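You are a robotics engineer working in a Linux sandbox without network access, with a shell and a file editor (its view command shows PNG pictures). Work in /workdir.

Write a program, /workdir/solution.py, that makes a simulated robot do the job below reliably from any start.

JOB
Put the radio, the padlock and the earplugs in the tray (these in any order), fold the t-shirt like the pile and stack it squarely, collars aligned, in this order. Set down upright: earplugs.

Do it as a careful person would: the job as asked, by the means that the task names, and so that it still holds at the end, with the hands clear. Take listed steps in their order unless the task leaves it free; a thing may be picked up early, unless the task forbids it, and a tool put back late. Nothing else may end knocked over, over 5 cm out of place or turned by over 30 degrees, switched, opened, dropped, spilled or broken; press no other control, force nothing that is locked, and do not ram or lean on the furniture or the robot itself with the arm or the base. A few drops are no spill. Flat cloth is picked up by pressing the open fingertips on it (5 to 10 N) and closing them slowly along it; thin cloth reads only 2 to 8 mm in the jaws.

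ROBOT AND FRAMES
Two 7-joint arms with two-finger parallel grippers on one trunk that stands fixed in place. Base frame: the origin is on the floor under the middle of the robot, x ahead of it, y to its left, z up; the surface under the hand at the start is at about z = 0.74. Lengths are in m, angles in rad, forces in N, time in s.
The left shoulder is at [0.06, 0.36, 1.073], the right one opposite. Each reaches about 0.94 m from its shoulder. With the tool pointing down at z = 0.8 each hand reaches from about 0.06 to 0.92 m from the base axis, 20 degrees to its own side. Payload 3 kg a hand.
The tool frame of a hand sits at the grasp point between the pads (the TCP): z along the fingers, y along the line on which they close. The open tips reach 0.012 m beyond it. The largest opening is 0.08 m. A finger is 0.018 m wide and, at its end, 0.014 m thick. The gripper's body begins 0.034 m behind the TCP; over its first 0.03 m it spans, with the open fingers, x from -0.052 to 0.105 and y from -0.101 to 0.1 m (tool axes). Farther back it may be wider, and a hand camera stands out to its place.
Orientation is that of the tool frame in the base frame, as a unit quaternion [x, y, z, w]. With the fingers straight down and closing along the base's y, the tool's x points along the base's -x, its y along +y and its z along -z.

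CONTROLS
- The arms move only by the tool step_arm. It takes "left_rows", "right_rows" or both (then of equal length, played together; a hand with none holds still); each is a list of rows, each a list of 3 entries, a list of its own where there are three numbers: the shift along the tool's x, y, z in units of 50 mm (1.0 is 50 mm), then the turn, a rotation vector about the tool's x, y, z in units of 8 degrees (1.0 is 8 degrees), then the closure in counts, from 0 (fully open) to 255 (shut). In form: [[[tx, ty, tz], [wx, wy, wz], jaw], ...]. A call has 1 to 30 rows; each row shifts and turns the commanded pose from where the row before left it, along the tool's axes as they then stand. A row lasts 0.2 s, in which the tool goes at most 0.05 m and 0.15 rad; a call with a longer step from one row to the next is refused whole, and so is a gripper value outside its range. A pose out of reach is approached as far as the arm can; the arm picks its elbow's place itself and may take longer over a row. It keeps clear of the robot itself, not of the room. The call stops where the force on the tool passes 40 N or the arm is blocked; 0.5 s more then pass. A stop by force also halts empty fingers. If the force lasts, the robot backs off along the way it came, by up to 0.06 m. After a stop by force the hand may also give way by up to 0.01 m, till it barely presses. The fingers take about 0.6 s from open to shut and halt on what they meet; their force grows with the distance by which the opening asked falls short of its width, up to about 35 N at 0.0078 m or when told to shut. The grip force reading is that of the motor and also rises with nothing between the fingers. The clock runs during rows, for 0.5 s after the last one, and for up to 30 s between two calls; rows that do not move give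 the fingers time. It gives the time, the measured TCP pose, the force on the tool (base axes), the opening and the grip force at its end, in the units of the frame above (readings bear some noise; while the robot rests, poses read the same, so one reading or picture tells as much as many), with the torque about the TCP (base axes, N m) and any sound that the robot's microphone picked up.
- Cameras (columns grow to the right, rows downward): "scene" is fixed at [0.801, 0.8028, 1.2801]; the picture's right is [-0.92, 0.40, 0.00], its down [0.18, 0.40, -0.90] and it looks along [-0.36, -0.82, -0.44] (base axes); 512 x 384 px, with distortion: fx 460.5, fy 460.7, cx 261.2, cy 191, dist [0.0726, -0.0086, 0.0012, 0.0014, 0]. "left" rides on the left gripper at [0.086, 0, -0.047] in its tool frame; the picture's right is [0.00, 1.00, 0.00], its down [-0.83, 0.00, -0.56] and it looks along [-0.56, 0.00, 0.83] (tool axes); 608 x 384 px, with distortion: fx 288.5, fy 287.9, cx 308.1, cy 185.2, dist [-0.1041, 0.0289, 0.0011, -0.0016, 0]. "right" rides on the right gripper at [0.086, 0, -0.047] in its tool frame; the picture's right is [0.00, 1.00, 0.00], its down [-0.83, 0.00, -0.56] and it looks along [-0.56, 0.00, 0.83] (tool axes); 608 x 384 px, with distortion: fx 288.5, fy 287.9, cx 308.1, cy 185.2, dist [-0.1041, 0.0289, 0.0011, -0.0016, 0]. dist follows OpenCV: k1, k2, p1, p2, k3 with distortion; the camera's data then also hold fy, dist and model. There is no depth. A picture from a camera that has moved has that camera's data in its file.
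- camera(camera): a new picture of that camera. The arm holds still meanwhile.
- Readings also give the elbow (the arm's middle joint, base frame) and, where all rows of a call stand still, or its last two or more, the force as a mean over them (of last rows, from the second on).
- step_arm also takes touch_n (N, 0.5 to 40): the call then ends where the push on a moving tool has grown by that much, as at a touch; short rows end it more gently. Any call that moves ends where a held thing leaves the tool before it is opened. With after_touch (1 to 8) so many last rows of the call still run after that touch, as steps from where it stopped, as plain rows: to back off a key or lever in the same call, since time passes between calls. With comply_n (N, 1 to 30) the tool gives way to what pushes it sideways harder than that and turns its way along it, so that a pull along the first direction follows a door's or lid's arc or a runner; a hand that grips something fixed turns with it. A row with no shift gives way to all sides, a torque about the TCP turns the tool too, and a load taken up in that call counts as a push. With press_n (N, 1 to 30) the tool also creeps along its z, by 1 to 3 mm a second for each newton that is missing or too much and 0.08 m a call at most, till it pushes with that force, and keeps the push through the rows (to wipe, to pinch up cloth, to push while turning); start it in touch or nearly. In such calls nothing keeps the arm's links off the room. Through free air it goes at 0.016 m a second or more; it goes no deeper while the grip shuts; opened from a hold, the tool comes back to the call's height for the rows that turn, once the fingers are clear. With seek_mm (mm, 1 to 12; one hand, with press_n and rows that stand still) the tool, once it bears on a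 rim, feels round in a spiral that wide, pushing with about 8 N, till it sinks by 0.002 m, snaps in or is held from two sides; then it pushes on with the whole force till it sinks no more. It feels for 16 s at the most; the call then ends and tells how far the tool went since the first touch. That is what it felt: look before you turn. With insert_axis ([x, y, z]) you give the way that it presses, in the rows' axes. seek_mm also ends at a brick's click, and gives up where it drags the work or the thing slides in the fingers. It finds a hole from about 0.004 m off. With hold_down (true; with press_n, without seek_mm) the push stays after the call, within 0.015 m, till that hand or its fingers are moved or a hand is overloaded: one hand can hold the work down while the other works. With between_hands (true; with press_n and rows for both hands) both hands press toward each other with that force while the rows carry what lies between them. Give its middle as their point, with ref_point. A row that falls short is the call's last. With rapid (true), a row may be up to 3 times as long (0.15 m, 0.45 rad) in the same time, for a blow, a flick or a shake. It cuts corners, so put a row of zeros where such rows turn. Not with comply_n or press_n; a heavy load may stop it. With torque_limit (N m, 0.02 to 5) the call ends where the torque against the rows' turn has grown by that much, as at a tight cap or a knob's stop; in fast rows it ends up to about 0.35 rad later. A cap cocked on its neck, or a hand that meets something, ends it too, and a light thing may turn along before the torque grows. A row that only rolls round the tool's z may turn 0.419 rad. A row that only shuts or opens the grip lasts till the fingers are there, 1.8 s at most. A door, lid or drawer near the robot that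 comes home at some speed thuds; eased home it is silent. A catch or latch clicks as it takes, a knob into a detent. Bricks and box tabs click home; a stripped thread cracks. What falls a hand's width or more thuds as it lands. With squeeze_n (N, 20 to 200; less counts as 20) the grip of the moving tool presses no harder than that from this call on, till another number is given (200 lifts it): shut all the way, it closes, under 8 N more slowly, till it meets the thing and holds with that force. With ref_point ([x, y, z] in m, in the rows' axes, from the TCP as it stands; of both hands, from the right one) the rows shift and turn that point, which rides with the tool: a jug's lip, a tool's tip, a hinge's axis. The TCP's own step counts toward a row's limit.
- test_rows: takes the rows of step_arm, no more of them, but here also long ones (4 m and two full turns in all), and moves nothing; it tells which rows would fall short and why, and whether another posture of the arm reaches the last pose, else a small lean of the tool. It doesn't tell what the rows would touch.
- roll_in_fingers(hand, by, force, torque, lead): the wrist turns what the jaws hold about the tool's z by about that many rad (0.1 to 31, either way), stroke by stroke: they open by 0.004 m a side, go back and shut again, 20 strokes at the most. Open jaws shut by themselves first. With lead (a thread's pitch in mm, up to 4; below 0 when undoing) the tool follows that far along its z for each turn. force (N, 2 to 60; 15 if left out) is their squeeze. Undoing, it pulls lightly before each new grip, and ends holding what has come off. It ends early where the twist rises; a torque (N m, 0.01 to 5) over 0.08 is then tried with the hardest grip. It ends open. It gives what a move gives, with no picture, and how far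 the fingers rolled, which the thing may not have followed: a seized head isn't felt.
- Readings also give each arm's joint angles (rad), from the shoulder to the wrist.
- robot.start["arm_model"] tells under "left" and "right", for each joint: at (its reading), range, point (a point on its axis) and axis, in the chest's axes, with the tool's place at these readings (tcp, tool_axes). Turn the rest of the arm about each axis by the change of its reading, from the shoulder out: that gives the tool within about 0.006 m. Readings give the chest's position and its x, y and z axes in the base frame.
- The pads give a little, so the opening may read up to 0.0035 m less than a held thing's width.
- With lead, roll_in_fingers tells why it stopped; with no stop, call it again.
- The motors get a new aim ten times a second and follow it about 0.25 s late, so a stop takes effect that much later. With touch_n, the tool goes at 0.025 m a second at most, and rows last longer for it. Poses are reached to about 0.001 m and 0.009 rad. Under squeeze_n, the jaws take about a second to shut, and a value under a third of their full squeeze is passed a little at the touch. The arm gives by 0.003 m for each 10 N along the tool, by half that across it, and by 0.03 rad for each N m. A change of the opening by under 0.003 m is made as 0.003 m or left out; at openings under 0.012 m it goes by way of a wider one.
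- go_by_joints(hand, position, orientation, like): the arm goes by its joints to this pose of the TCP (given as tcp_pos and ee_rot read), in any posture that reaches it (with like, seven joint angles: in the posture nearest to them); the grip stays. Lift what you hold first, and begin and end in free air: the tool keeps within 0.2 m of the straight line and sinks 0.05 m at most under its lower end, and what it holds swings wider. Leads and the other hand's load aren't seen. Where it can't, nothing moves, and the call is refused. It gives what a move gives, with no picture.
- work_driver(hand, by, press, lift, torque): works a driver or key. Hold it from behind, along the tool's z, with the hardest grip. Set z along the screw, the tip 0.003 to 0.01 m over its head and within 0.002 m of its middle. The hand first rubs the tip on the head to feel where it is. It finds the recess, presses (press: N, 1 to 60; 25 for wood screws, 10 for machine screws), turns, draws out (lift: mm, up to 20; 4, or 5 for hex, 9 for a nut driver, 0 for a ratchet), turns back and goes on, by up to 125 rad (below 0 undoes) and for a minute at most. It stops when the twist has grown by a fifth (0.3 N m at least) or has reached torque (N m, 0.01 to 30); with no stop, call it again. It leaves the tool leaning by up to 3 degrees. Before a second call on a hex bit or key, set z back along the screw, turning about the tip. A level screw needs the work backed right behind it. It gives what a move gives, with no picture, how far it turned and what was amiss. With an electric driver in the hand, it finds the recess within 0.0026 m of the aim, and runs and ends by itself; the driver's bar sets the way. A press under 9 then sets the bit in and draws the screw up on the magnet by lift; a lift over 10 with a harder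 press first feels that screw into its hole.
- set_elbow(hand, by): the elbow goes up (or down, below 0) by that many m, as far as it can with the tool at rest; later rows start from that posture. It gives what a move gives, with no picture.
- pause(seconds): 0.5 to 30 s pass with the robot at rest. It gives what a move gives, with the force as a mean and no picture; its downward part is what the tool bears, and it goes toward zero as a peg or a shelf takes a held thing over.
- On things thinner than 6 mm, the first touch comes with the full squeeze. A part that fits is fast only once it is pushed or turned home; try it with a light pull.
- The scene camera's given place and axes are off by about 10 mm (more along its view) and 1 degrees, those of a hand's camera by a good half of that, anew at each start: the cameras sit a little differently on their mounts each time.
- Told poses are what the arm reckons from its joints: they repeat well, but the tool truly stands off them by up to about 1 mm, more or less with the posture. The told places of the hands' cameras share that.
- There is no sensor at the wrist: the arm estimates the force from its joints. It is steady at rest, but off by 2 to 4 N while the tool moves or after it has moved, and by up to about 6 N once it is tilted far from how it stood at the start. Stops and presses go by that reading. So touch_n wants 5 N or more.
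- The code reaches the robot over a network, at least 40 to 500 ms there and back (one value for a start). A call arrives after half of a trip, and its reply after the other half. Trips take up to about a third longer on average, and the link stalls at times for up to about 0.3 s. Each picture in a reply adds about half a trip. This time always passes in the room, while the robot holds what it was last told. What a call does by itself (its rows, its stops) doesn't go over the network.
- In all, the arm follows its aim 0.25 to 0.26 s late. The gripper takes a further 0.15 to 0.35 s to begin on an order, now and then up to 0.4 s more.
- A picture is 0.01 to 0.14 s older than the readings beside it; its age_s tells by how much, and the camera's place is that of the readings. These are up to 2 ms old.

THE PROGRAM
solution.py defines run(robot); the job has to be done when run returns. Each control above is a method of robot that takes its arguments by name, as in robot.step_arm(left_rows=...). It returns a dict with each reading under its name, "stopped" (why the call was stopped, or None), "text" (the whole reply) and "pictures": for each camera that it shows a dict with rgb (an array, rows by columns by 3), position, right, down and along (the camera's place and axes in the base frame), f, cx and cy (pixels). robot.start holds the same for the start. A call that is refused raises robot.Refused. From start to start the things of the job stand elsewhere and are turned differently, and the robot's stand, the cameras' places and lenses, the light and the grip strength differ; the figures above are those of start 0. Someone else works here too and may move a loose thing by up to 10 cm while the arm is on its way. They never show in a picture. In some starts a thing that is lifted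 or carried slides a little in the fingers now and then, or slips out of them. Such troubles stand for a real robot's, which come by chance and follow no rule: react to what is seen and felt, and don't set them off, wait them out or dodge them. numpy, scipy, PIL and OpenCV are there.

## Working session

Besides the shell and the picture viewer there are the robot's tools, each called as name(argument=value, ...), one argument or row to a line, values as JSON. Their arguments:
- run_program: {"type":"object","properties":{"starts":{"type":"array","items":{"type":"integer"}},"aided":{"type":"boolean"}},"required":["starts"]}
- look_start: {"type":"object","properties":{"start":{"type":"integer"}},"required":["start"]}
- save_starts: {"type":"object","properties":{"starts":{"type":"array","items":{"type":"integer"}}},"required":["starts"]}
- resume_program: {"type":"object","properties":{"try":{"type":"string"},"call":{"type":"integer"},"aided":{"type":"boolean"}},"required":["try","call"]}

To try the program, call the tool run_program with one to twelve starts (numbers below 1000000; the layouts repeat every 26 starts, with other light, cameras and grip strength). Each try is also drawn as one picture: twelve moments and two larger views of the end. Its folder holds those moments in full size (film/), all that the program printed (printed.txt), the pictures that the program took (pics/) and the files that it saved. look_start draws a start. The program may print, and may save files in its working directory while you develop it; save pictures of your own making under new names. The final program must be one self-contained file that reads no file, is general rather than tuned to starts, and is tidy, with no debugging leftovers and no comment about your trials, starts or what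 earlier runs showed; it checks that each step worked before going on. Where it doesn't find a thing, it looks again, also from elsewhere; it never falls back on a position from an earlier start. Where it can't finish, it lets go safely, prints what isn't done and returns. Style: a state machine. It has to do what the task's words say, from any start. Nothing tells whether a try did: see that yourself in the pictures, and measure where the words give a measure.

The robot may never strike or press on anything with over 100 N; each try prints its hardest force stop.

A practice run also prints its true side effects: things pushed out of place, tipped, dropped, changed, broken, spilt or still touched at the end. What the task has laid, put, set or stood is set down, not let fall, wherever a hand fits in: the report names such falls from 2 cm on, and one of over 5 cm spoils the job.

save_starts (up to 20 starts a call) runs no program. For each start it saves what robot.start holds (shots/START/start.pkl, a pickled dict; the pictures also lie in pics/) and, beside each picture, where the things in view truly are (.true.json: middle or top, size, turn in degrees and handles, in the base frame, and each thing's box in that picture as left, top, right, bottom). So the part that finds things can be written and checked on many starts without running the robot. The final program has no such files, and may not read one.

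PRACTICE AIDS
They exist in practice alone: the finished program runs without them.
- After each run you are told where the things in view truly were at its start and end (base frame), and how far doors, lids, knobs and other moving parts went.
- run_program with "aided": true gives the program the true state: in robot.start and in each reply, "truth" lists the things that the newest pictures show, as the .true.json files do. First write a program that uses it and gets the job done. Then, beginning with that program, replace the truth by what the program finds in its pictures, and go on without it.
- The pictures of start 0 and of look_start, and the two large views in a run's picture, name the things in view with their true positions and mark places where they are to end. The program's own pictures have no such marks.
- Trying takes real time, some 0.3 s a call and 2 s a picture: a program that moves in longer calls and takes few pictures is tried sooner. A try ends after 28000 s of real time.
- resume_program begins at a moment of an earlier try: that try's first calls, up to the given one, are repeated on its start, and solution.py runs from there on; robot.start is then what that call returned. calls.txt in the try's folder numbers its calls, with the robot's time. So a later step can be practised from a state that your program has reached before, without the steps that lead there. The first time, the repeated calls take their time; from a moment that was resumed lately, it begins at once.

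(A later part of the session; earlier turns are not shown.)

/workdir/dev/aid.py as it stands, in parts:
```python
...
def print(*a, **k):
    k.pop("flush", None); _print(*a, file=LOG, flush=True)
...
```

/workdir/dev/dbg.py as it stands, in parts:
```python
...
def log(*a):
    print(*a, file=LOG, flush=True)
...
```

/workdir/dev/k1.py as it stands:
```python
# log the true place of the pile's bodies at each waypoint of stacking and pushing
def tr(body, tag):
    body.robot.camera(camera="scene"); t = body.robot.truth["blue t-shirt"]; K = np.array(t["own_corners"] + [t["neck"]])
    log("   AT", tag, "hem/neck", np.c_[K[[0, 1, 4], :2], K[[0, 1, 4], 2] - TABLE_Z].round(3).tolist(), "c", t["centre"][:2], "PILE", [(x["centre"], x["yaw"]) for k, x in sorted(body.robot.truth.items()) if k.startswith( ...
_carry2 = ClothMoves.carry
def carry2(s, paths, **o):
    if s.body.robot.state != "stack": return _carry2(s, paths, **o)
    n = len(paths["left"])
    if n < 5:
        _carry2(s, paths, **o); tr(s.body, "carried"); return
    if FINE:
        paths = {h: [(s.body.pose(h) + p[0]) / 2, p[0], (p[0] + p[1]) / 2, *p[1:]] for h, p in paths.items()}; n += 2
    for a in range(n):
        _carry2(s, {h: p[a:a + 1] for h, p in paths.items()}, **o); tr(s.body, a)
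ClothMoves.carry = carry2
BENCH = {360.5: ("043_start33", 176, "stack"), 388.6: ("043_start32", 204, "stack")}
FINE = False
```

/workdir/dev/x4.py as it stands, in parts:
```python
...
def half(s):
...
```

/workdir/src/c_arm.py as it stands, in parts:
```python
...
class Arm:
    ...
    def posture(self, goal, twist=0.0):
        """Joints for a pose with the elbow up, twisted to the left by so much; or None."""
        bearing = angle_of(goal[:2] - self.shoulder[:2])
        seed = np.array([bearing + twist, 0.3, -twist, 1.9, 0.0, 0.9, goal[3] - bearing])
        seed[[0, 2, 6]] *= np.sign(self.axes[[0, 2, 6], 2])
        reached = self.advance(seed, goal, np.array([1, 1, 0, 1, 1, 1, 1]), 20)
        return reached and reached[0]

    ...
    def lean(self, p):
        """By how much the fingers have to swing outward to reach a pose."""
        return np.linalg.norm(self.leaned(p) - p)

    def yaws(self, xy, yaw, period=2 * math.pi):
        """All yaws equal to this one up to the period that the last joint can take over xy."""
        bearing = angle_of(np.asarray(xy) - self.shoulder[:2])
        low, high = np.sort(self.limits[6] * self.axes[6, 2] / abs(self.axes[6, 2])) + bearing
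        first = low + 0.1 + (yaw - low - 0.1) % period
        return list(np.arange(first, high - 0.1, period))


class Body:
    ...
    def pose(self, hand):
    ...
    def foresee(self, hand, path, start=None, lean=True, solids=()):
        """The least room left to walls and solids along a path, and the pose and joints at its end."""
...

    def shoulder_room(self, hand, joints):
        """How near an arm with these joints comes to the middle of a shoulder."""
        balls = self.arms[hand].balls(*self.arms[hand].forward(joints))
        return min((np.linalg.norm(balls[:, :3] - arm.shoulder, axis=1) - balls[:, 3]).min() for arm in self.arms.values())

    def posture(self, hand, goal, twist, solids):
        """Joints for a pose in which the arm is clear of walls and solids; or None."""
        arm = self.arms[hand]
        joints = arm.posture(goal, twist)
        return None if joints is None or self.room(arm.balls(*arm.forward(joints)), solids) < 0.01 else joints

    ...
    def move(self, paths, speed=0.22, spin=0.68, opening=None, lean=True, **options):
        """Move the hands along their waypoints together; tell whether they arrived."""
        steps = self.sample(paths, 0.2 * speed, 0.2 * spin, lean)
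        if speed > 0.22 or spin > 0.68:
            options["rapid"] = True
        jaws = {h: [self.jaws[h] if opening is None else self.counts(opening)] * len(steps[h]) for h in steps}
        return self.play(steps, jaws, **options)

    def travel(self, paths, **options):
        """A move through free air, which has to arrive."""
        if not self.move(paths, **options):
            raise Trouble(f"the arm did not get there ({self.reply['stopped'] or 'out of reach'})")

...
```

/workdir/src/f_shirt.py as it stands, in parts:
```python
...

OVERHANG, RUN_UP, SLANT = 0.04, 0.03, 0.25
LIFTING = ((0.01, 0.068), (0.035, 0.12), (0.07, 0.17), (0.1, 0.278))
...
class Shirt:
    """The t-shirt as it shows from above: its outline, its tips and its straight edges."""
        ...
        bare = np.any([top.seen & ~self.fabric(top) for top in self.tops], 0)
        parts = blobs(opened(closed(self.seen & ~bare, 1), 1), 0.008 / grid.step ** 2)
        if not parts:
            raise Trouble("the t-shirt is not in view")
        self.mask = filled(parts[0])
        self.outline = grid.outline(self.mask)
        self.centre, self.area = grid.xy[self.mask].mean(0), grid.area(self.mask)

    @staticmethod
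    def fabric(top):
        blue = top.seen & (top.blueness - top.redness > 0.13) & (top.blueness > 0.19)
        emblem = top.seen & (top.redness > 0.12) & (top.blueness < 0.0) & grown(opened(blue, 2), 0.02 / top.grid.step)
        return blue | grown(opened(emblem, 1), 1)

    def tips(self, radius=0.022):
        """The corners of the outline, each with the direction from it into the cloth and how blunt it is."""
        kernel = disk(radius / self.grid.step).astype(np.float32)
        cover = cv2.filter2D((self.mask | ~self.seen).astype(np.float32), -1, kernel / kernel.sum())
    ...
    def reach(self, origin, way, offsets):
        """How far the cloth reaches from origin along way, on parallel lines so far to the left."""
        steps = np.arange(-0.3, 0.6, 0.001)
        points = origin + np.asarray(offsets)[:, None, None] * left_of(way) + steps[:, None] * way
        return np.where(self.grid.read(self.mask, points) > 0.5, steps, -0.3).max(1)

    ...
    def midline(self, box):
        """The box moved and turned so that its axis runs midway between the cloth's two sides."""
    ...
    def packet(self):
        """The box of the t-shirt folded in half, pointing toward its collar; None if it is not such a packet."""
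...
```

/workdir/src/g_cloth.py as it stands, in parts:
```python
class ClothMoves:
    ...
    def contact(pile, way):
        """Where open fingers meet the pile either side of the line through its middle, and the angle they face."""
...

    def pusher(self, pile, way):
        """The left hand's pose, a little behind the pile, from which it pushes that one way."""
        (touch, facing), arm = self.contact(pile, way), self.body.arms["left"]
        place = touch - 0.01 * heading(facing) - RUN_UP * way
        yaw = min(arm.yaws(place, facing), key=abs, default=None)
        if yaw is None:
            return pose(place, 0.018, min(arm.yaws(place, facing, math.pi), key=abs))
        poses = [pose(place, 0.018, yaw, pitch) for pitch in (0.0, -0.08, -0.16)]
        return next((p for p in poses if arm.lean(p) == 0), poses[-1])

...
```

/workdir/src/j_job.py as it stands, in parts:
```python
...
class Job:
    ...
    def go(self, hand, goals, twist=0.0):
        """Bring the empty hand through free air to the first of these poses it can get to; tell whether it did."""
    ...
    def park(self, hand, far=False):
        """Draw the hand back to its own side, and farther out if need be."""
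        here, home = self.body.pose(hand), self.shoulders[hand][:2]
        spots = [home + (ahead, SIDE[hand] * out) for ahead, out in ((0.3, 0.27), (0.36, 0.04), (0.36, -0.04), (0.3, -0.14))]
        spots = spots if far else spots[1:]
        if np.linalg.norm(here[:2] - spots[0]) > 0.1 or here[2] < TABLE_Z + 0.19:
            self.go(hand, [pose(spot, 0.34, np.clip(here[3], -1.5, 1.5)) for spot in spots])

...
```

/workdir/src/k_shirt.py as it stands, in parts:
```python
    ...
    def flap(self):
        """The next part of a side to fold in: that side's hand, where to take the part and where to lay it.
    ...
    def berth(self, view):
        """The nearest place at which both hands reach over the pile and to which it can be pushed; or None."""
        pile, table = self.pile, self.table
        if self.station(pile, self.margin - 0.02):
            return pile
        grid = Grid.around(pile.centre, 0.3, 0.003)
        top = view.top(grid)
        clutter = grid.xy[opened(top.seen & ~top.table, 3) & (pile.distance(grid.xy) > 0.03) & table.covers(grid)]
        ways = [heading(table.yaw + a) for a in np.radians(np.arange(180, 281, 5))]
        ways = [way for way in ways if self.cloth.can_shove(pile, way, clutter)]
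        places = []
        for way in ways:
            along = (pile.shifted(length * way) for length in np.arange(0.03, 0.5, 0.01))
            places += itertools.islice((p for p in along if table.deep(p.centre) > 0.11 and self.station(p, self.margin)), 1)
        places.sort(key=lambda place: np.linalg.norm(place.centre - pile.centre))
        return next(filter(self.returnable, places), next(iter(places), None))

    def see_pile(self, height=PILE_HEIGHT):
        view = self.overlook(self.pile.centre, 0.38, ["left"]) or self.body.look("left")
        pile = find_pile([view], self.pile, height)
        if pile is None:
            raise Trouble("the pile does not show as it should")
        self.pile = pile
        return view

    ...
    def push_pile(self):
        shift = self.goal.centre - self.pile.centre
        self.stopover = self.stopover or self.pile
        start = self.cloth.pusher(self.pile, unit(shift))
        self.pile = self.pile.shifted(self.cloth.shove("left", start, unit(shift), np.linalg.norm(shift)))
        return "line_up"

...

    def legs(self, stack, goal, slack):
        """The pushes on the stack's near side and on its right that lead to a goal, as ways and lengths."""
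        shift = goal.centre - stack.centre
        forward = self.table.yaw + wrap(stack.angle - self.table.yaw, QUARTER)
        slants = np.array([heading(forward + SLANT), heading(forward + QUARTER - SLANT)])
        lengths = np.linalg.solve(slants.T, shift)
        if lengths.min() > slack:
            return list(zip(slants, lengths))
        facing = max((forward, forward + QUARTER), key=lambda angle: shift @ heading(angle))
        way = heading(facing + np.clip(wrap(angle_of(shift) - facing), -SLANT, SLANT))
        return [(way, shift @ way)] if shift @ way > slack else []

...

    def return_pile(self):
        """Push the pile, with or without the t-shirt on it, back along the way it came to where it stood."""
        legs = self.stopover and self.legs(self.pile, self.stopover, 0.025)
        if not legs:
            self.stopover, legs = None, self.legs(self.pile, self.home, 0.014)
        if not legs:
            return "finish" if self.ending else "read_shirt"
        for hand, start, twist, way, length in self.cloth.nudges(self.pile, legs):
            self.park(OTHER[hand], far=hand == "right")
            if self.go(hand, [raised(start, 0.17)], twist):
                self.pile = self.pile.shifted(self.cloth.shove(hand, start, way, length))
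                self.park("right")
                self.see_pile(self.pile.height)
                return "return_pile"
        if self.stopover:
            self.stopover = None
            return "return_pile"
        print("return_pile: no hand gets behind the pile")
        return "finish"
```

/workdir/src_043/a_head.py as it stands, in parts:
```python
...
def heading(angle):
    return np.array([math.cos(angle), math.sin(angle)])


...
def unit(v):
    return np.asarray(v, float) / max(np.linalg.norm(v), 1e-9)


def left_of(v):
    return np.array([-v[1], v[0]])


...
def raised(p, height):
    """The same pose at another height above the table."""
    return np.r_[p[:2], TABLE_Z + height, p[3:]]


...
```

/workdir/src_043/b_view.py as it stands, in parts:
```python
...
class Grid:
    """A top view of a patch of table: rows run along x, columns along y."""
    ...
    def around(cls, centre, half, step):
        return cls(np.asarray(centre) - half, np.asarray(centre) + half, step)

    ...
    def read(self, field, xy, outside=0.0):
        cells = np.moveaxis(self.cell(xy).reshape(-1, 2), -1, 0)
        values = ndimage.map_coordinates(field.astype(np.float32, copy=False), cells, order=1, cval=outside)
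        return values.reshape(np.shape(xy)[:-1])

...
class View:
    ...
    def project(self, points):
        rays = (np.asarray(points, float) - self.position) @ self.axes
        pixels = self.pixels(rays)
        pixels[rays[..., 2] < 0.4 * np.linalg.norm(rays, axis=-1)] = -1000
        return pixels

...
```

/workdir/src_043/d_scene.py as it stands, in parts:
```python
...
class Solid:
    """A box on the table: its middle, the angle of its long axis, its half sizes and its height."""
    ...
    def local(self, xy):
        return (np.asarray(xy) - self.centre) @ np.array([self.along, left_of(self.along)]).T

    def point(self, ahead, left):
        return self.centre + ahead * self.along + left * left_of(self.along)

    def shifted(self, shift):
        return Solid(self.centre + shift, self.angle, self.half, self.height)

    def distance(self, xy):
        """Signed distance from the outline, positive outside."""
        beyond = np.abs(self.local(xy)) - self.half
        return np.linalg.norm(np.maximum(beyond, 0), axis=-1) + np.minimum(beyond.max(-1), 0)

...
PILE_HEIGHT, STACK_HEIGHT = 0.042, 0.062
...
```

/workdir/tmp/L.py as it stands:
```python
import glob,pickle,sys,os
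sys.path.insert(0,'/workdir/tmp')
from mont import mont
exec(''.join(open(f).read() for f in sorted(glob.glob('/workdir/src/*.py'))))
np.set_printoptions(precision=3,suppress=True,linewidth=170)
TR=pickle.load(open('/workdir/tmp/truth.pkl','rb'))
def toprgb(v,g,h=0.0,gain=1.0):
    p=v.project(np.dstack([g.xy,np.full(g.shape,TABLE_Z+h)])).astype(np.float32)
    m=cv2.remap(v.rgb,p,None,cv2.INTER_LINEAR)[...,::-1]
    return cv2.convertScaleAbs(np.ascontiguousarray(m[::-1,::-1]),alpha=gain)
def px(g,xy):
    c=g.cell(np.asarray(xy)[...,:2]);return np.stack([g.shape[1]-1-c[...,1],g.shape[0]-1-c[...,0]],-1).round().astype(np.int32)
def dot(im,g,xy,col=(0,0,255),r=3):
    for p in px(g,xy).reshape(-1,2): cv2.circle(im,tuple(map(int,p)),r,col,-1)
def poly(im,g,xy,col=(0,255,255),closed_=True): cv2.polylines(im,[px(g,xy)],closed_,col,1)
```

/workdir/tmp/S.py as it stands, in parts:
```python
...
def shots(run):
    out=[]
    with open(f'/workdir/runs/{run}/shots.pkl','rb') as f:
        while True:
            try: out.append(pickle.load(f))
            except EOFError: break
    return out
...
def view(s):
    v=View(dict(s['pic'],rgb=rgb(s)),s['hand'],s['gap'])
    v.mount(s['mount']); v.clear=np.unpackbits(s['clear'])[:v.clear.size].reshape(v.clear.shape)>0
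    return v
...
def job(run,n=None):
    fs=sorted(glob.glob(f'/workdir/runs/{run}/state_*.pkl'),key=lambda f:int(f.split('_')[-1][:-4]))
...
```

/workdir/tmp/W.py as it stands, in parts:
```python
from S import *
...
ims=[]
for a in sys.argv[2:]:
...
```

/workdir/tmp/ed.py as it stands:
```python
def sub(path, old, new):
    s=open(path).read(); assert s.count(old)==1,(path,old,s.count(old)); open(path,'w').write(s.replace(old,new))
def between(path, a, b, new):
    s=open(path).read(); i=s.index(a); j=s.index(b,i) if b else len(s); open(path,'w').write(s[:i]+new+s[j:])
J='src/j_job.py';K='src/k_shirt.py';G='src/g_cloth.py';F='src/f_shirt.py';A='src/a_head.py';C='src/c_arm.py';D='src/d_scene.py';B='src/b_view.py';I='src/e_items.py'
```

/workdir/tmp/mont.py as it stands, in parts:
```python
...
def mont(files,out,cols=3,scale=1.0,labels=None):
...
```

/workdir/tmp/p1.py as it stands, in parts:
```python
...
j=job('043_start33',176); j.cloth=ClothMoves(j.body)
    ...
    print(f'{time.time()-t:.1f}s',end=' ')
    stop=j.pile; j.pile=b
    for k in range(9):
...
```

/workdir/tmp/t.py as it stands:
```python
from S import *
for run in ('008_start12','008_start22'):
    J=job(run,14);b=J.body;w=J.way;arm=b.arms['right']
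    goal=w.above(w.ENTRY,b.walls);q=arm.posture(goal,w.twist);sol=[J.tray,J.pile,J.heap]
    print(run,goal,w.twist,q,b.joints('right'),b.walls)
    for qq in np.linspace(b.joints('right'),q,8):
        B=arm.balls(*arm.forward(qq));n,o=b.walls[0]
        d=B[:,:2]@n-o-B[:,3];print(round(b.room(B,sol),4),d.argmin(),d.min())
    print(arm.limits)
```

```bash
cd /workdir && export PYTHONPATH=$PYTHONPATH:tmp && cp -r src src_051 && python3 - <<'E'
from ed import *
import re
s=open(G).read()
a=s.index("    def pusher(self"); b=s.index("    @staticmethod\n    def arc")
s=s[:a]+'''    def pusher(self, pile, way, run_up=RUN_UP):
        """The left hand's pose, a little behind the pile, from which it pushes that one way."""
        (touch, facing), arm = self.contact(pile, way), self.body.arms["left"]
        place = touch - 0.01 * heading(facing) - run_up * way
        yaw = min(arm.yaws(place, facing), key=abs, default=None)
        if yaw is None:
            return pose(place, 0.02, min(arm.yaws(place, facing, math.pi), key=abs))
        poses = [pose(place, 0.02, yaw, pitch) for pitch in (0.0, -0.08, -0.16)]
        return next((p for p in poses if arm.lean(p) == 0), poses[-1])

    def can_shove(self, pile, way, clutter):
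        """Whether the left hand reaches behind the pile, with its fingers clear of these points."""
        start = self.pusher(pile, way)
        fingers = Solid(start[:2], start[3], (0.009, 0.054), 0.0)
        return self.body.arms["left"].lean(start) < 0.03 and fingers.distance(clutter).min(initial=1.0) > 0.012

    def shove(self, pile, shift, run_up=RUN_UP):
        """Come down behind the pile, push it over the table and draw back; give the pile as it should stand now."""
        body, way = self.body, unit(shift)
        start, ahead = self.pusher(pile, way, run_up), np.r_[way, 0, 0, 0, 0]
        body.travel({"left": [raised(start, 0.17), raised(start, 0.1)]}, speed=0.35, spin=1.6, opening=0.08)
        body.move({"left": [raised(start, 0.055)]}, speed=0.12)
        if body.move({"left": [start]}, touch_n=11):
            body.move({"left": [start + (run_up + shift @ way) * ahead]}, speed=0.07)
        here = body.pose("left")
        body.travel({"left": [here - 0.005 * ahead, raised(here - 0.02 * ahead, 0.06), raised(here - 0.02 * ahead, 0.17)]})
        return pile.shifted(max(0.0, (here - start) @ ahead - run_up) * way)

'''+s[b:]
open(G,'w').write(s)
s=open(K).read()
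a=s.index("    def legs(self")
s=s[:a]+'''    def return_pile(self):
        """Push the pile, with or without the t-shirt on it, back along the way it came to where it stood."""
        if self.stopover and np.linalg.norm(self.stopover.centre - self.pile.centre) < 0.03:
            self.stopover = None
        shift = (self.stopover or self.home).centre - self.pile.centre
        if np.linalg.norm(shift) < 0.018:
            return "finish" if self.ending else "read_shirt"
        self.park("right")
        self.go("left", [raised(self.cloth.pusher(self.pile, unit(shift)), 0.17)])
        before, run_up = self.pile, RUN_UP if self.pile.height == PILE_HEIGHT else 0.016
        self.pile = self.cloth.shove(before, shift, run_up + 0.01 * self.troubles["pile"])
        self.troubles["pile"] += np.linalg.norm(self.pile.centre - before.centre) < 0.005
        self.see_pile(before.height)
        return "return_pile"
'''
open(K,'w').write(s)
sub(K,'''        shift = self.goal.centre - self.pile.centre
        self.stopover = self.stopover or self.pile
        start = self.cloth.pusher(self.pile, unit(shift))
        self.pile = self.pile.shifted(self.cloth.shove("left", start, unit(shift), np.linalg.norm(shift)))
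''','''        self.stopover = self.stopover or self.pile
        self.pile = self.cloth.shove(self.pile, self.goal.centre - self.pile.centre)
''')
sub(K,'''        places.sort(key=lambda place: np.linalg.norm(place.centre - pile.centre))
        return next(filter(self.returnable, places), next(iter(places), None))
''','''        return min(places, key=lambda place: np.linalg.norm(place.centre - pile.centre), default=None)
''')
sub(F,"OVERHANG, RUN_UP, SLANT = 0.04, 0.03, 0.25","OVERHANG, RUN_UP = 0.04, 0.03")
s=open(C).read()
a=s.index("    def shoulder_room"); b=s.index("    def posture(self, hand")
open(C,'w').write(s[:a]+s[b:])
E
python3 - <<'E'
s=open('/workdir/tmp/p1.py').read()
a=s.index("    stop=j.pile; j.pile=b")
s=s[:a]+'''    for frm,to in ((b,j.pile),(j.pile,j.home)):
        sh=to.centre-frm.centre
        if np.linalg.norm(sh)<0.02: continue
        big=Solid(frm.centre,frm.angle,(0.121,0.11),0.062)
        p=j.cloth.pusher(big,unit(sh),0.016); q=j.body.posture('left',raised(p,0.17),0,())
        e=p+np.r_[sh+0.016*unit(sh),0,0,0,0]
        print(p[[0,1,3]], None if q is None else round(j.body.foresee('left',[p,e],(raised(p,0.17),q),False)[0],3), None if q is None else q[3].round(2),end='; ')
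    print()
'''
open('/workdir/tmp/p1.py','w').write(s)
E
python3 tmp/p1.py; echo 'ClothMoves.carry = _carry2' > dev/k3.py; ./build.sh dev/t.py dev/k1.py dev/k3.py
```

```text
0 pulls 1 berth [0.569 0.214] len 0.18 dir 220 | 1.0s [0.446 0.117 0.318] 0.056 2.54; [0.552 0.333 0.317] 0.056 2.42; 
1 pulls 0 berth [0.603 0.289] len 0.04 dir 190 | 0.1s [ 0.451  0.266 -0.148] 0.056 2.71; 
2 pulls 0 berth [0.592 0.339] len 0.14 dir 230 | 0.4s [0.5   0.225 1.287] 0.056 2.53; 
3 pulls 0 berth [0.489 0.331] len 0.15 dir 215 | 0.3s [0.357 0.244 0.212] 0.056 2.97; 
4 pulls 1 berth [0.551 0.213] len 0.25 dir 240 | 0.9s [0.47  0.078 0.773] 0.056 2.4; [0.524 0.408 0.464] 0.056 2.51; 
5 pulls 0 berth [0.515 0.289] len 0.29 dir 235 | 0.6s [0.427 0.166 0.931] 0.056 2.67; 
6 pulls 1 berth [0.51  0.265] len 0.24 dir 215 | 1.0s [0.387 0.182 0.433] 0.056 2.81; [0.552 0.388 0.429] 0.056 2.42; 
7 pulls 0 berth [0.506 0.305] len 0.19 dir 220 | 0.6s [0.381 0.206 0.264] 0.056 2.85; 
8 pulls 0 berth [0.631 0.206] len 0.22 dir 240 | 0.4s [ 0.559  0.072 -1.567] 0.056 2.12; 
9 pulls 0 berth [0.644 0.206] len 0.03 dir 200 | 0.1s [ 0.495  0.157 -0.031] 0.056 2.46; 
10 pulls 0 berth [0.527 0.396] len 0.11 dir 220 | 0.2s [0.409 0.29  1.258] 0.056 2.86; 
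11 pulls 1 berth [0.547 0.287] len 0.17 dir 215 | 0.9s [0.412 0.198 0.121] 0.056 2.76; [0.539 0.377 0.112] 0.056 2.46; 
12 pulls 0 berth [0.502 0.359] len 0.14 dir 230 | 0.3s [0.405 0.241 1.174] 0.056 2.83; 
13 pulls 0 berth [0.508 0.33 ] len 0.15 dir 245 | 0.2s [ 0.447  0.188 -1.448] 0.056 2.65; 
15 pulls 1 berth [0.556 0.288] len 0.22 dir 230 | 0.8s [0.46  0.173 1.017] 0.056 2.59; [0.552 0.435 0.112] 0.056 2.4; 
17 pulls 0 berth [0.461 0.396] len 0.1 dir 225 | 0.2s [0.356 0.29  0.893] 0.056 3.01; 
18 pulls 1 berth [0.67  0.228] len 0.12 dir 230 | 0.7s [0.58  0.118 1.186] 0.056 2.13; [ 0.594  0.332 -0.388] 0.056 2.27; 
margin 0.008
19 pulls 4 berth [0.603 0.212] len 0.27 dir 260 | 1.2s [ 0.581  0.068 -1.331] 0.056 2.04; [0.506 0.448 0.247] 0.056 2.55; 
20 pulls 0 berth [0.583 0.298] len 0.05 dir 190 | 0.1s [ 0.434  0.274 -0.062] 0.056 2.77; 
24 pulls 0 berth [0.602 0.299] len 0.14 dir 230 | 0.4s [0.507 0.179 1.4  ] 0.056 2.46; 
25 pulls 0 berth [0.532 0.306] len 0.0 dir 0 | 0.0s 
built
```

resume_program(
  try="043_start33",
  call=176,
  aided=true,
)

```text
start 33: the program ran to its end; ended at 406 s after 20 calls; force stops 1, the hardest at 40 N; side effects: none; picture: runs/052_start33/film.png
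truly, at the start (base frame, m): radio middle [0.529, 0.037, 0.755], turned 14.0 degrees; shirt tray top [0.69, -0.35, 0.744], turned -90.0 degrees; padlock middle [0.51, -0.205, 0.75], turned -68.0 degrees; earplugs middle [0.557, 0.245, 0.762], turned 102.0 degrees; blue t-shirt middle [0.701, 0.033, 0.77], its own corners (two of the hem, then the upper outer ends) [[0.62, 0.04, 0.742], [0.694, 0.003, 0.744], [0.703, -0.053, 0.741], [0.631, 0.112, 0.741]], the middle of its top edge [0.802, 0.026, 0.749], 18% lying open; tray middle [0.69, -0.35, 0.76], turned -90.0 degrees; folded blue t-shirt middle [0.657, 0.434, 0.771], turned -75.0 degrees; folded blue t-shirt middle [0.667, 0.447, 0.75], turned -78.0 degrees
truly, at the end (base frame, m): radio middle [0.725, -0.361, 0.759], turned -1.0 degrees; shirt tray top [0.69, -0.35, 0.744], turned -90.0 degrees; padlock middle [0.643, -0.385, 0.754], turned -90.0 degrees; earplugs middle [0.645, -0.335, 0.766], turned 146.0 degrees; blue t-shirt middle [0.645, 0.427, 0.794], its own corners (two of the hem, then the upper outer ends) [[0.769, 0.475, 0.792], [0.733, 0.415, 0.79], [0.671, 0.377, 0.797], [0.619, 0.532, 0.795]], the middle of its top edge [0.761, 0.433, 0.789], 29% lying open; folded blue t-shirt middle [0.651, 0.423, 0.771], turned -84.0 degrees; folded blue t-shirt middle [0.655, 0.42, 0.75], turned -87.0 degrees; tray middle [0.69, -0.35, 0.76], turned -90.0 degrees
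Done.
```

```bash
cd /workdir && export PYTHONPATH=$PYTHONPATH:tmp; cut -c1-330 runs/052_start33/log.txt | grep -v go_b | tail -24; python3 tmp/W.py 2 052_start33:0 052_start33:1
```

```text
  #178 [364.2|6] step n=3 {'rapid': True} l:[0.565 0.073 0.799] g46.9 F[-2. -0. -2.] r:[ 0.569 -0.084  0.799] g46.9 F[-0.  1. -1.] 
  #179 [365.4|17] step n=2  l:[0.565 0.071 0.764] g46.9 F[-2.  0.  2.] r:[ 0.57  -0.083  0.764] g46.9 F[1. 0. 3.] 
  #180 [368.3|63] step n=11 {'press_n': 8} l:[0.588 0.071 0.761] g8.0 F[-3. -1.  8.] r:[ 0.594 -0.082  0.762] g8.0 F[-3.  1.  8.] 
  #181 [371.3|102] step n=11  l:[0.69  0.076 1.012] g7.7 F[-1. -1. -1.] r:[ 0.694 -0.085  1.014] g7.3 F[ 1.  2. -0.] 
  #182 [375.0|137] step n=14  l:[0.603 0.382 1.02 ] g7.7 F[-2. -1. -0.] r:[0.622 0.222 1.019] g7.3 F[1. 1. 0.] 
  #183 [379.4|183] step n=18  l:[0.386 0.356 0.812] g7.7 F[-0. -1. -0.] r:[0.404 0.195 0.814] g7.3 F[2. 2. 1.] 
  #184 [380.8|199] step n=3  l:[0.385 0.356 0.816] g39.5 F[-1. -1.  0.] r:[0.404 0.194 0.817] g39.5 F[ 2. -0. -0.] 
  #185 [382.5|210] step n=5  l:[0.385 0.358 0.94 ] g39.5 F[-0.  0. -1.] r:[0.405 0.195 0.94 ] g39.5 F[1. 2. 0.] 
STATE check_stack after #185 cpu 0.9
  #188 look left shot 0
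   SHIRT -> return_pile [[0.606, 0.341, 0.054], [0.575, 0.279, 0.051], [0.516, 0.237, 0.057], [0.452, 0.386, 0.057], [0.601, 0.298, 0.049]] open 0.29 top 0.818 c [0.486, 0.284] PILE [([0.495, 0.287], -81.0), ([0.504, 0.297], -84.0)]
   area 0.0476 sheet (array([ 0.582, -0.005]), array([0.477, 0.352]), 0.011) packet (array([ 0.672, -0.004]), array([0.23 , 0.208]), np.float64(0.019)) pile (array([0.488, 0.283]), array([0.24 , 0.219]), np.float64(0.045)) goal (array([0.495, 0.288]), array([0.233, 0.2  ]), np.float64(0.118)) True
STATE return_pile after #188 cpu 1.2
  #190 [394.0|224] step n=2 {'rapid': True} l:[0.377 0.184 0.84 ] g79.8 F[-0.  0. -1.] 
  #191 [395.2|226] step n=2  l:[0.377 0.183 0.795] g79.8 F[-1.  1. -0.] 
  #192 [397.3|239] step n=1 {'touch_n': 11} l:[0.377 0.184 0.76 ] g79.8 F[ 0. -0. -0.] 
  #193 [401.7|309] step n=17  l:[0.55  0.34  0.762] g79.8 F[-2.  1.  1.] stopped in row 17 (left hand): the force on the tool passed its limit 
  #194 [403.5|321] step n=5  l:[0.535 0.325 0.91 ] g79.8 F[-0. -1. -1.] 
  #196 look left shot 1
   SHIRT -> return_pile [[0.769, 0.475, 0.052], [0.733, 0.415, 0.05], [0.671, 0.377, 0.057], [0.619, 0.532, 0.055], [0.761, 0.433, 0.049]] open 0.29 top 0.818 c [0.645, 0.427] PILE [([0.651, 0.423], -84.0), ([0.655, 0.42], -87.0)]
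   area 0.0476 sheet (array([ 0.582, -0.005]), array([0.477, 0.352]), 0.011) packet (array([ 0.672, -0.004]), array([0.23 , 0.208]), np.float64(0.019)) pile (array([0.65 , 0.422]), array([0.227, 0.216]), np.float64(0.0)) goal (array([0.495, 0.288]), array([0.233, 0.2  ]), np.float64(0.118)) True
STATE return_pile after #196 cpu 1.6
   SHIRT -> finish [[0.769, 0.475, 0.052], [0.733, 0.415, 0.05], [0.671, 0.377, 0.057], [0.619, 0.532, 0.055], [0.761, 0.433, 0.049]] open 0.29 top 0.818 c [0.645, 0.427] PILE [([0.651, 0.423], -84.0), ([0.655, 0.42], -87.0)]
   area 0.0476 sheet (array([ 0.582, -0.005]), array([0.477, 0.352]), 0.011) packet (array([ 0.672, -0.004]), array([0.23 , 0.208]), np.float64(0.019)) pile (array([0.65 , 0.422]), array([0.227, 0.216]), np.float64(0.0)) goal (array([0.495, 0.288]), array([0.233, 0.2  ]), np.float64(0.118)) True
```

View /workdir/tmp/a.png

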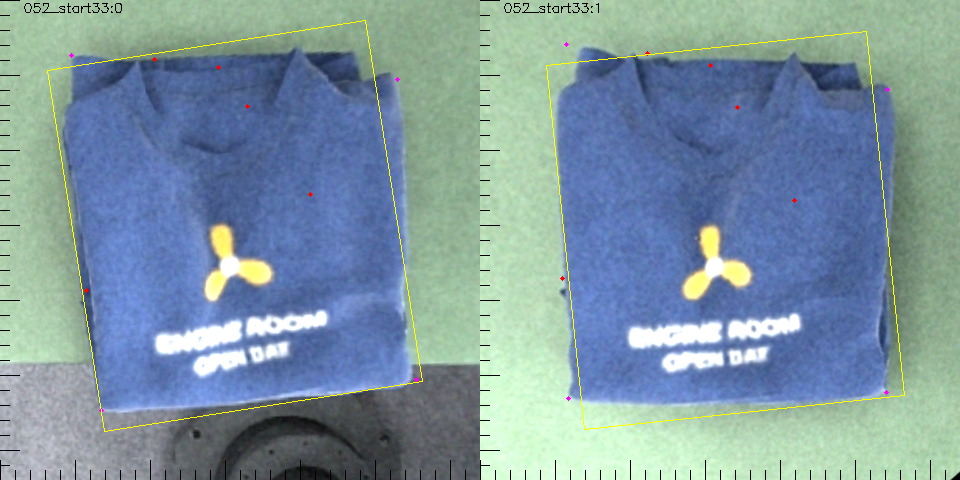

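```bash
cd /workdir && export PYTHONPATH=$PYTHONPATH:tmp && python3 - <<'E'
from ed import *
sub(G,'''            return pose(place, 0.02, min(arm.yaws(place, facing, math.pi), key=abs))
        poses = [pose(place, 0.02, yaw, pitch) for pitch in (0.0, -0.08, -0.16)]''','''            return pose(place, 0.017, min(arm.yaws(place, facing, math.pi), key=abs), -0.2 * (pile.height > PILE_HEIGHT))
        poses = [pose(place, 0.0175, yaw, pitch) for pitch in (0.0, -0.08, -0.16)]''')
E
cat > tmp/n1.py <<'E'
from S import *
ims=[];labs=[]
for d in sorted(glob.glob('runs/0[34]*_start*')):
    r=os.path.basename(d)
    if not os.path.exists(d+'/shots.pkl') or int(r[:3])<38 or int(r[:3])>43: continue
    S=shots(r); last=None
    for k,x in enumerate(S):
        if x['state']!='line_up': continue
        j=job(r,x['n']-1)
        if j.packet is None: continue
        v=view(x); t=x['truth']['blue t-shirt']
        p=v.project(np.array([t['centre']]))[0]
        if abs(p[0]-304)>60 or abs(p[1]-190)>70: continue
        try: sh=Shirt([v],j.table,np.array(t['centre'][:2]),[j.tray,j.pile],0.015); b=sh.packet()
        except Trouble: continue
        if b is None: continue
        last=(k,v,sh,b)
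    if not last: continue
    k,v,sh,b=last
    o=b.local(sh.outline); ex=[(o[:,0].max()-b.half[0]),(-o[:,0].min()-b.half[0]),(o[:,1].max()-b.half[1]),(-o[:,1].min()-b.half[1])]
    print(r,k,'size',2*b.half,'out far/near/left/right',np.round(ex,3),'span',np.ptp(o,axis=0))
    g=Grid.around(b.centre,0.17,0.001); im=toprgb(view(S[k]),g,0.015,1.3); poly(im,g,b.corners); ims.append(im); labs.append(f'{r} {k}')
mont(ims,'tmp/a.png',5,1.0,labs)
E
python3 tmp/n1.py
```

```text
038_start3 55 size [0.228 0.232] out far/near/left/right [0.011 0.003 0.002 0.007] span [0.242 0.242]
040_start12 41 size [0.236 0.223] out far/near/left/right [0.004 0.001 0.002 0.002] span [0.24  0.227]
042_start19 14 size [0.231 0.227] out far/near/left/right [0.008 0.001 0.001 0.007] span [0.241 0.235]
043_start30 44 size [0.233 0.213] out far/near/left/right [0.006 0.004 0.003 0.003] span [0.243 0.219]
043_start31 44 size [0.229 0.21 ] out far/near/left/right [0.007 0.002 0.003 0.011] span [0.237 0.223]
043_start32 47 size [0.232 0.209] out far/near/left/right [0.011 0.001 0.006 0.004] span [0.244 0.218]
043_start33 41 size [0.23  0.209] out far/near/left/right [0.008 0.001 0.002 0.003] span [0.239 0.214]
043_start39 40 size [0.232 0.214] out far/near/left/right [0.009 0.002 0.004 0.017] span [0.242 0.236]
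```

View /workdir/tmp/a.png

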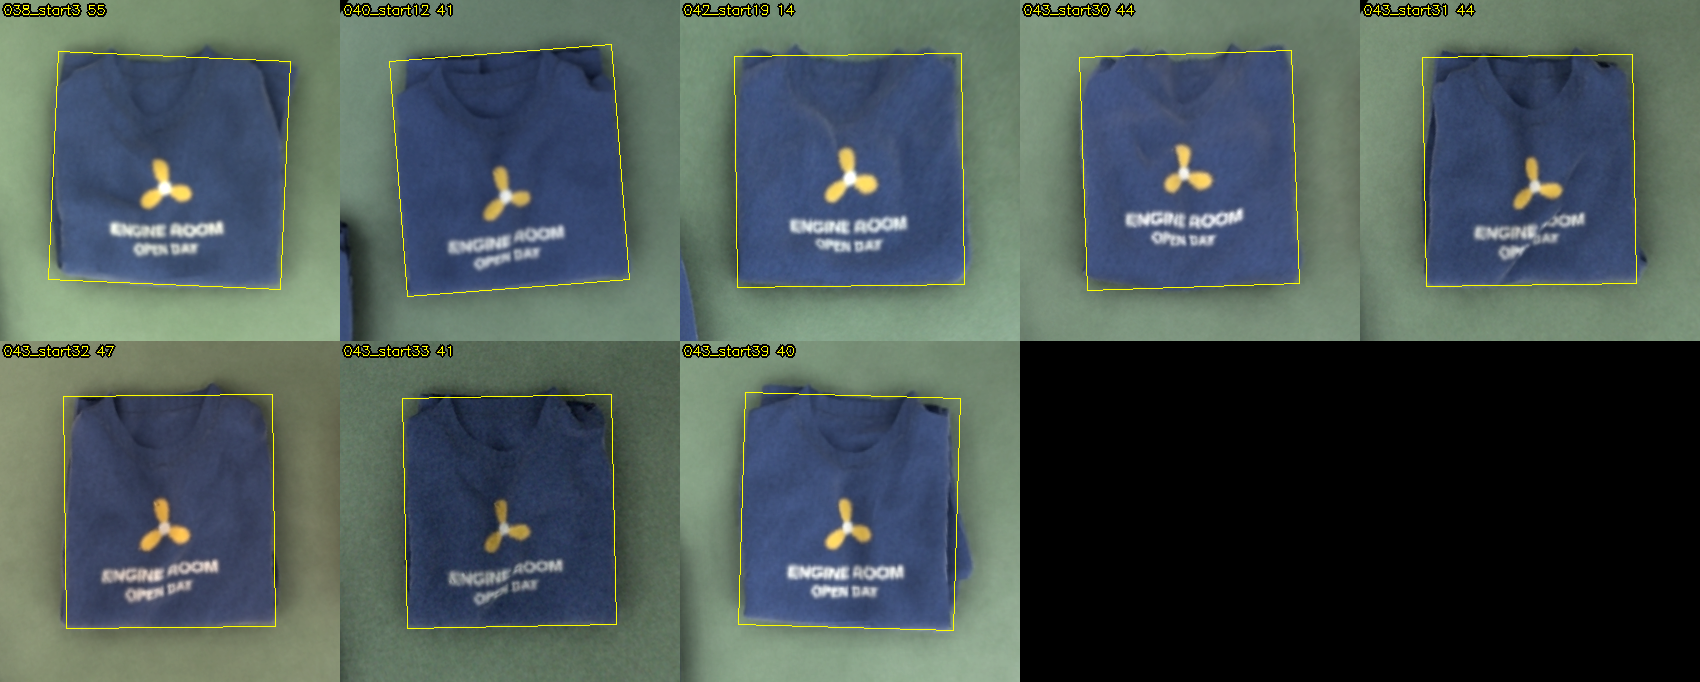

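```bash
cd /workdir && export PYTHONPATH=$PYTHONPATH:tmp && cat > tmp/n2.py <<'E'
from S import *
import zlib
ims=[];labs=[]
for d in sorted(glob.glob('runs/0[345]*_start*')):
    r=os.path.basename(d)
    if not os.path.exists(d+'/shots.pkl') or not int(sys.argv[1])<=int(r[:3])<=int(sys.argv[2]): continue
    S=shots(r)
    for l in open(d+'/log.txt'):
        if l.startswith('STATE fold_half'):
            n=int(l.split('#')[1].split()[0]); j=job(r,n); sh=j.shirt
            ks=[k for k,x in enumerate(S) if x['n']<=n][-2:]
            if len(ks)<2: continue
            b=sh.midline(j.sheet); o=b.local(sh.outline)
            g=Grid(b.centre-(0.27,0.17),b.centre+(0.27,0.17),0.001); im=toprgb(view(S[ks[0]]),g,0.012,1.4); poly(im,g,sh.outline,(0,0,255)); poly(im,g,Solid(b.centre,b.angle,(b.half[0],0.105),0).corners); ims.append(im); labs.append(f'{r} {ks[0]}')
            st=np.linspace(-0.15,0.19,18)
            print(r,*[np.round(1000*sh.reach(b.centre,s*left_of(b.along),-s*st)).astype(int) for s in (1,-1)])
mont(ims,'tmp/a.png',6,0.9,labs)
E
python3 tmp/n2.py 38 43
```

```text
038_start3 [116 113 115 114 115 115 112 111 111 110 107 107 106 105 103 100 102  99] [107 108 106 107 106 104 105 106 106 107 105 106 107 107 106 107 107 110]
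040_start0 [-300  102  103  105  104  103  100   98   96   97  101  105  109  108  110  110  110  109] [-300   93   99  102  102  102  105  105  107  106  106  106  106  107  107  107  105  104]
040_start12 [ 97  96  93  94  98 100 103 105 108 109 108 109 108 109 108 108 105 106] [ 92  97  98 101 102 104 105 104 105 106 105 104 106 107 108 109 108 109]
040_start19 [-300 -300 -300  105  105  106  106  105  107  106  106  105  107  106  106  103  103  100] [-300 -300 -300  106  106  107  107  106  104  105  105  106  106  105  105  106  102  103]
040_start2 [ 98 100 103 104 106 103 102 102 101 102 102 103 100 100 101 101 102  99] [101 102 102 103 101 102 101 101 100  99  99 100  99  99 102 103 105 104]
040_start8 [-300  102  103  105  105  105  104  104  102  102   99   99   99   99   98   96   96   96] [-300  107  106  104  102  102  101  101   99   99   98   98   98   98   99  101  101   99]
040_start9 [-300  -25  105  105  106  105  104  104  101  101  100   99   99   98  100   97   97   96] [-300  103  104  105  106  104  105  103  102  101  101  100   98   99   99   98   97   96]
043_start30 [ 58  95  96  98  99  99  99  96  98 101 101 100 100 101 101  99 100  98] [ 99 100 100  97  97  95  94  96  97  97  96  96  98  99 101 104 106 109]
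043_start31 [ 97  98  99 100  99  99  96  99 100  97  97  96  95  94  94  95  96  95] [ 99  99 100  99  98  97  96  96  97  96  94  95  94  95  96  94 101 100]
043_start32 [ 92  96 100 103 104 102 106 104 102  99  99  99  97  97  99 100 103 101] [ 93  95  97  99 101 103 103 103 101 102 102 100 100 100  98  99 102 100]
043_start33 [ 96  97  97 100 100 101  99 101 102 104 101 101 100 102 101 101  98  98] [ 99 102 100 101  99 100 100  99  99 100 100  99  99  99 102 102 103 103]
043_start39 [ 95  97 100 103 103 102 104 103 101 100 100  99  98  96  97  97  98  98] [100 100  99 100  98  97  97  98  96  97  98  98  98  99 100 102 101  98]
```

View /workdir/tmp/a.png

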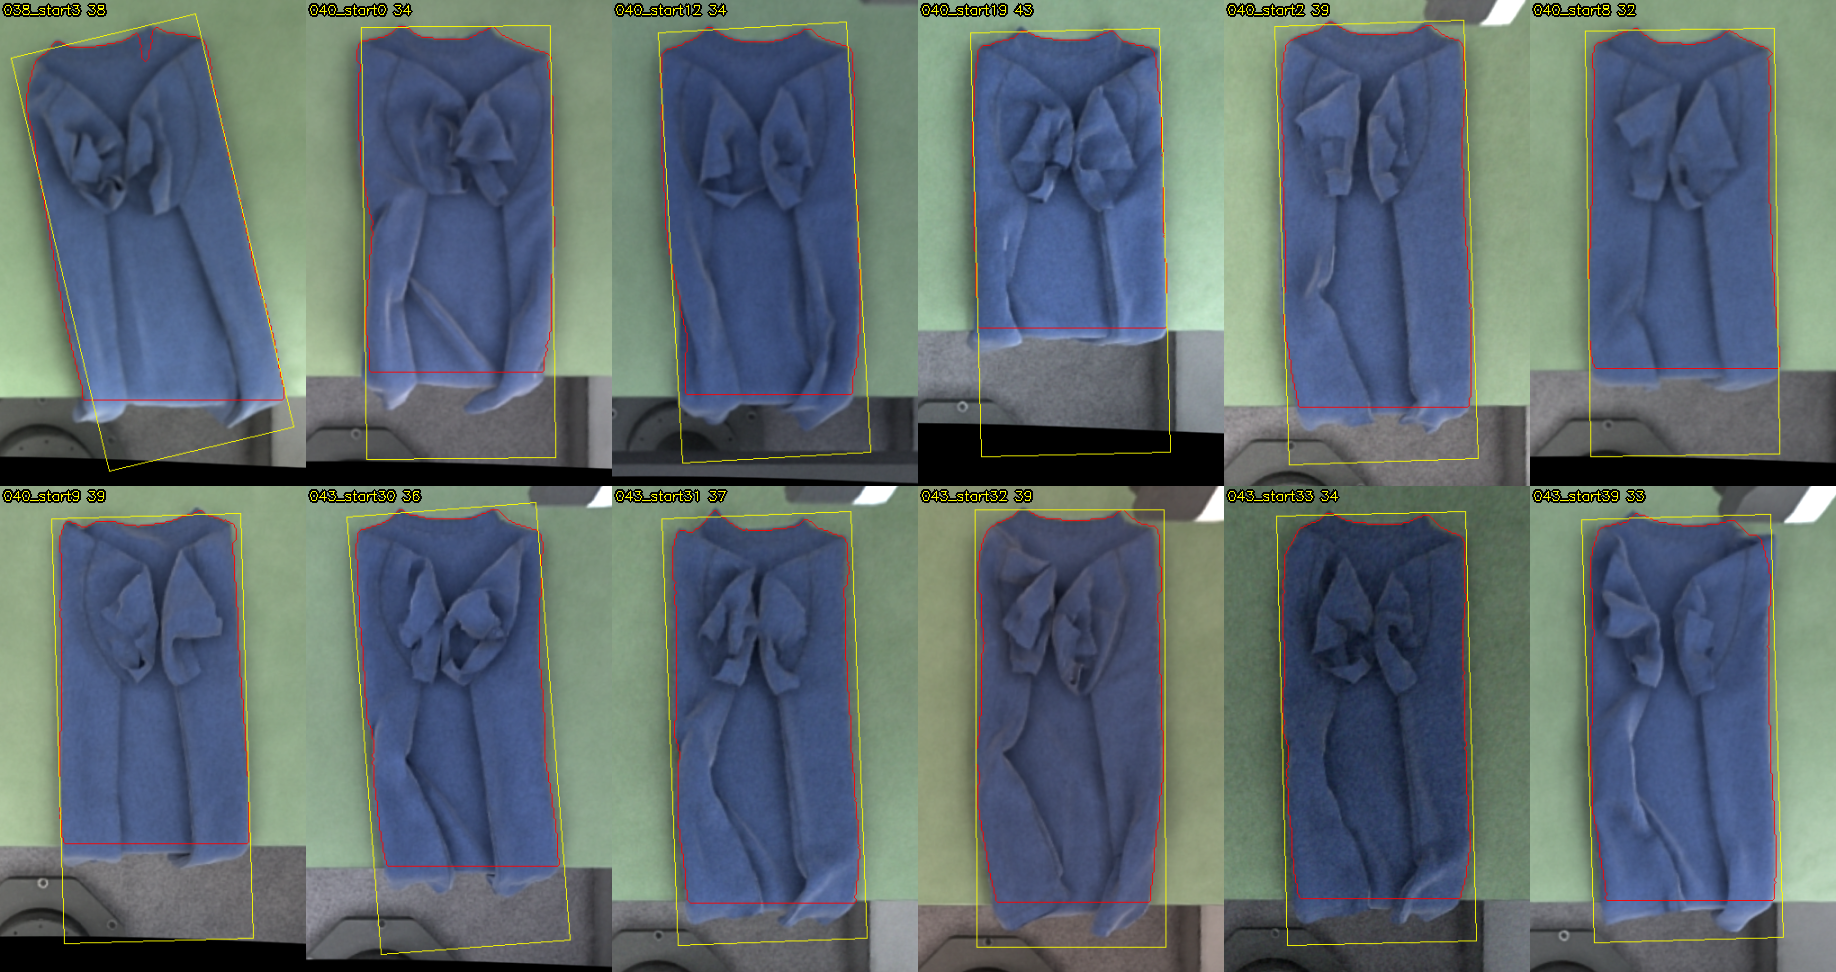

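```bash
cd /workdir && export PYTHONPATH=$PYTHONPATH:tmp && cat > tmp/n3.py <<'E'
from S import *
ims=[];labs=[]
for r in sys.argv[1:]:
    S=shots(r); d='runs/'+r
    ns=[int(l.split('#')[1].split()[0]) for l in open(d+'/log.txt') if l.startswith('STATE fold_side')][:3]
    for n in ns:
        j=job(r,n); sh=j.shirt; ks=[k for k,x in enumerate(S) if x['n']<=n][-2:]
        b=j.sheet; c=b.point(0.08,0)
        g=Grid(c-(0.19,0.3),c+(0.19,0.3),0.001); im=toprgb(view(S[ks[0]]),g,0.008,1.4)
        f=j.flap(); dot(im,g,f[1]); dot(im,g,f[2],(0,255,255)); t=S[ks[0]]['truth']['blue t-shirt']; dot(im,g,np.array(t['own_corners'])[2:,:2],(255,0,255))
        poly(im,g,Solid(b.centre,b.angle,(b.half[0],0.1),0).corners); ims.append(im); labs.append(f'{r} {ks[0]}')
        print(r,n,f[0],b.local(f[1]),b.local(f[2]),b.local(np.array(t['own_corners'])[2:,:2]).ravel())
mont(ims,'tmp/a.png',3,0.95,labs)
E
python3 tmp/n3.py 043_start39 043_start31 043_start33
```

```text
043_start39 101 left [0.097 0.183] [0.097 0.017] [ 0.142  0.152  0.105 -0.201]
043_start39 110 right [ 0.105 -0.196] [ 0.105 -0.004] [ 0.115  0.074  0.1   -0.207]
043_start39 119 left [-0.178  0.152] [-0.178  0.018] [ 0.116  0.085  0.098 -0.003]
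043_start31 110 left [0.095 0.182] [0.095 0.018] [ 0.103  0.179  0.109 -0.207]
043_start31 119 right [ 0.095 -0.192] [ 0.095 -0.008] [ 0.109  0.044  0.114 -0.209]
043_start31 128 left [-0.173  0.144] [-0.173  0.026] [ 0.111  0.054  0.124 -0.035]
043_start33 92 left [0.096 0.207] [ 0.096 -0.007] [ 0.119  0.23   0.112 -0.211]
043_start33 101 right [ 0.096 -0.199] [ 0.096 -0.001] [ 0.117  0.03   0.117 -0.21 ]
043_start33 110 left [-0.178  0.144] [-0.178  0.026] [ 0.108  0.033  0.099 -0.04 ]
```

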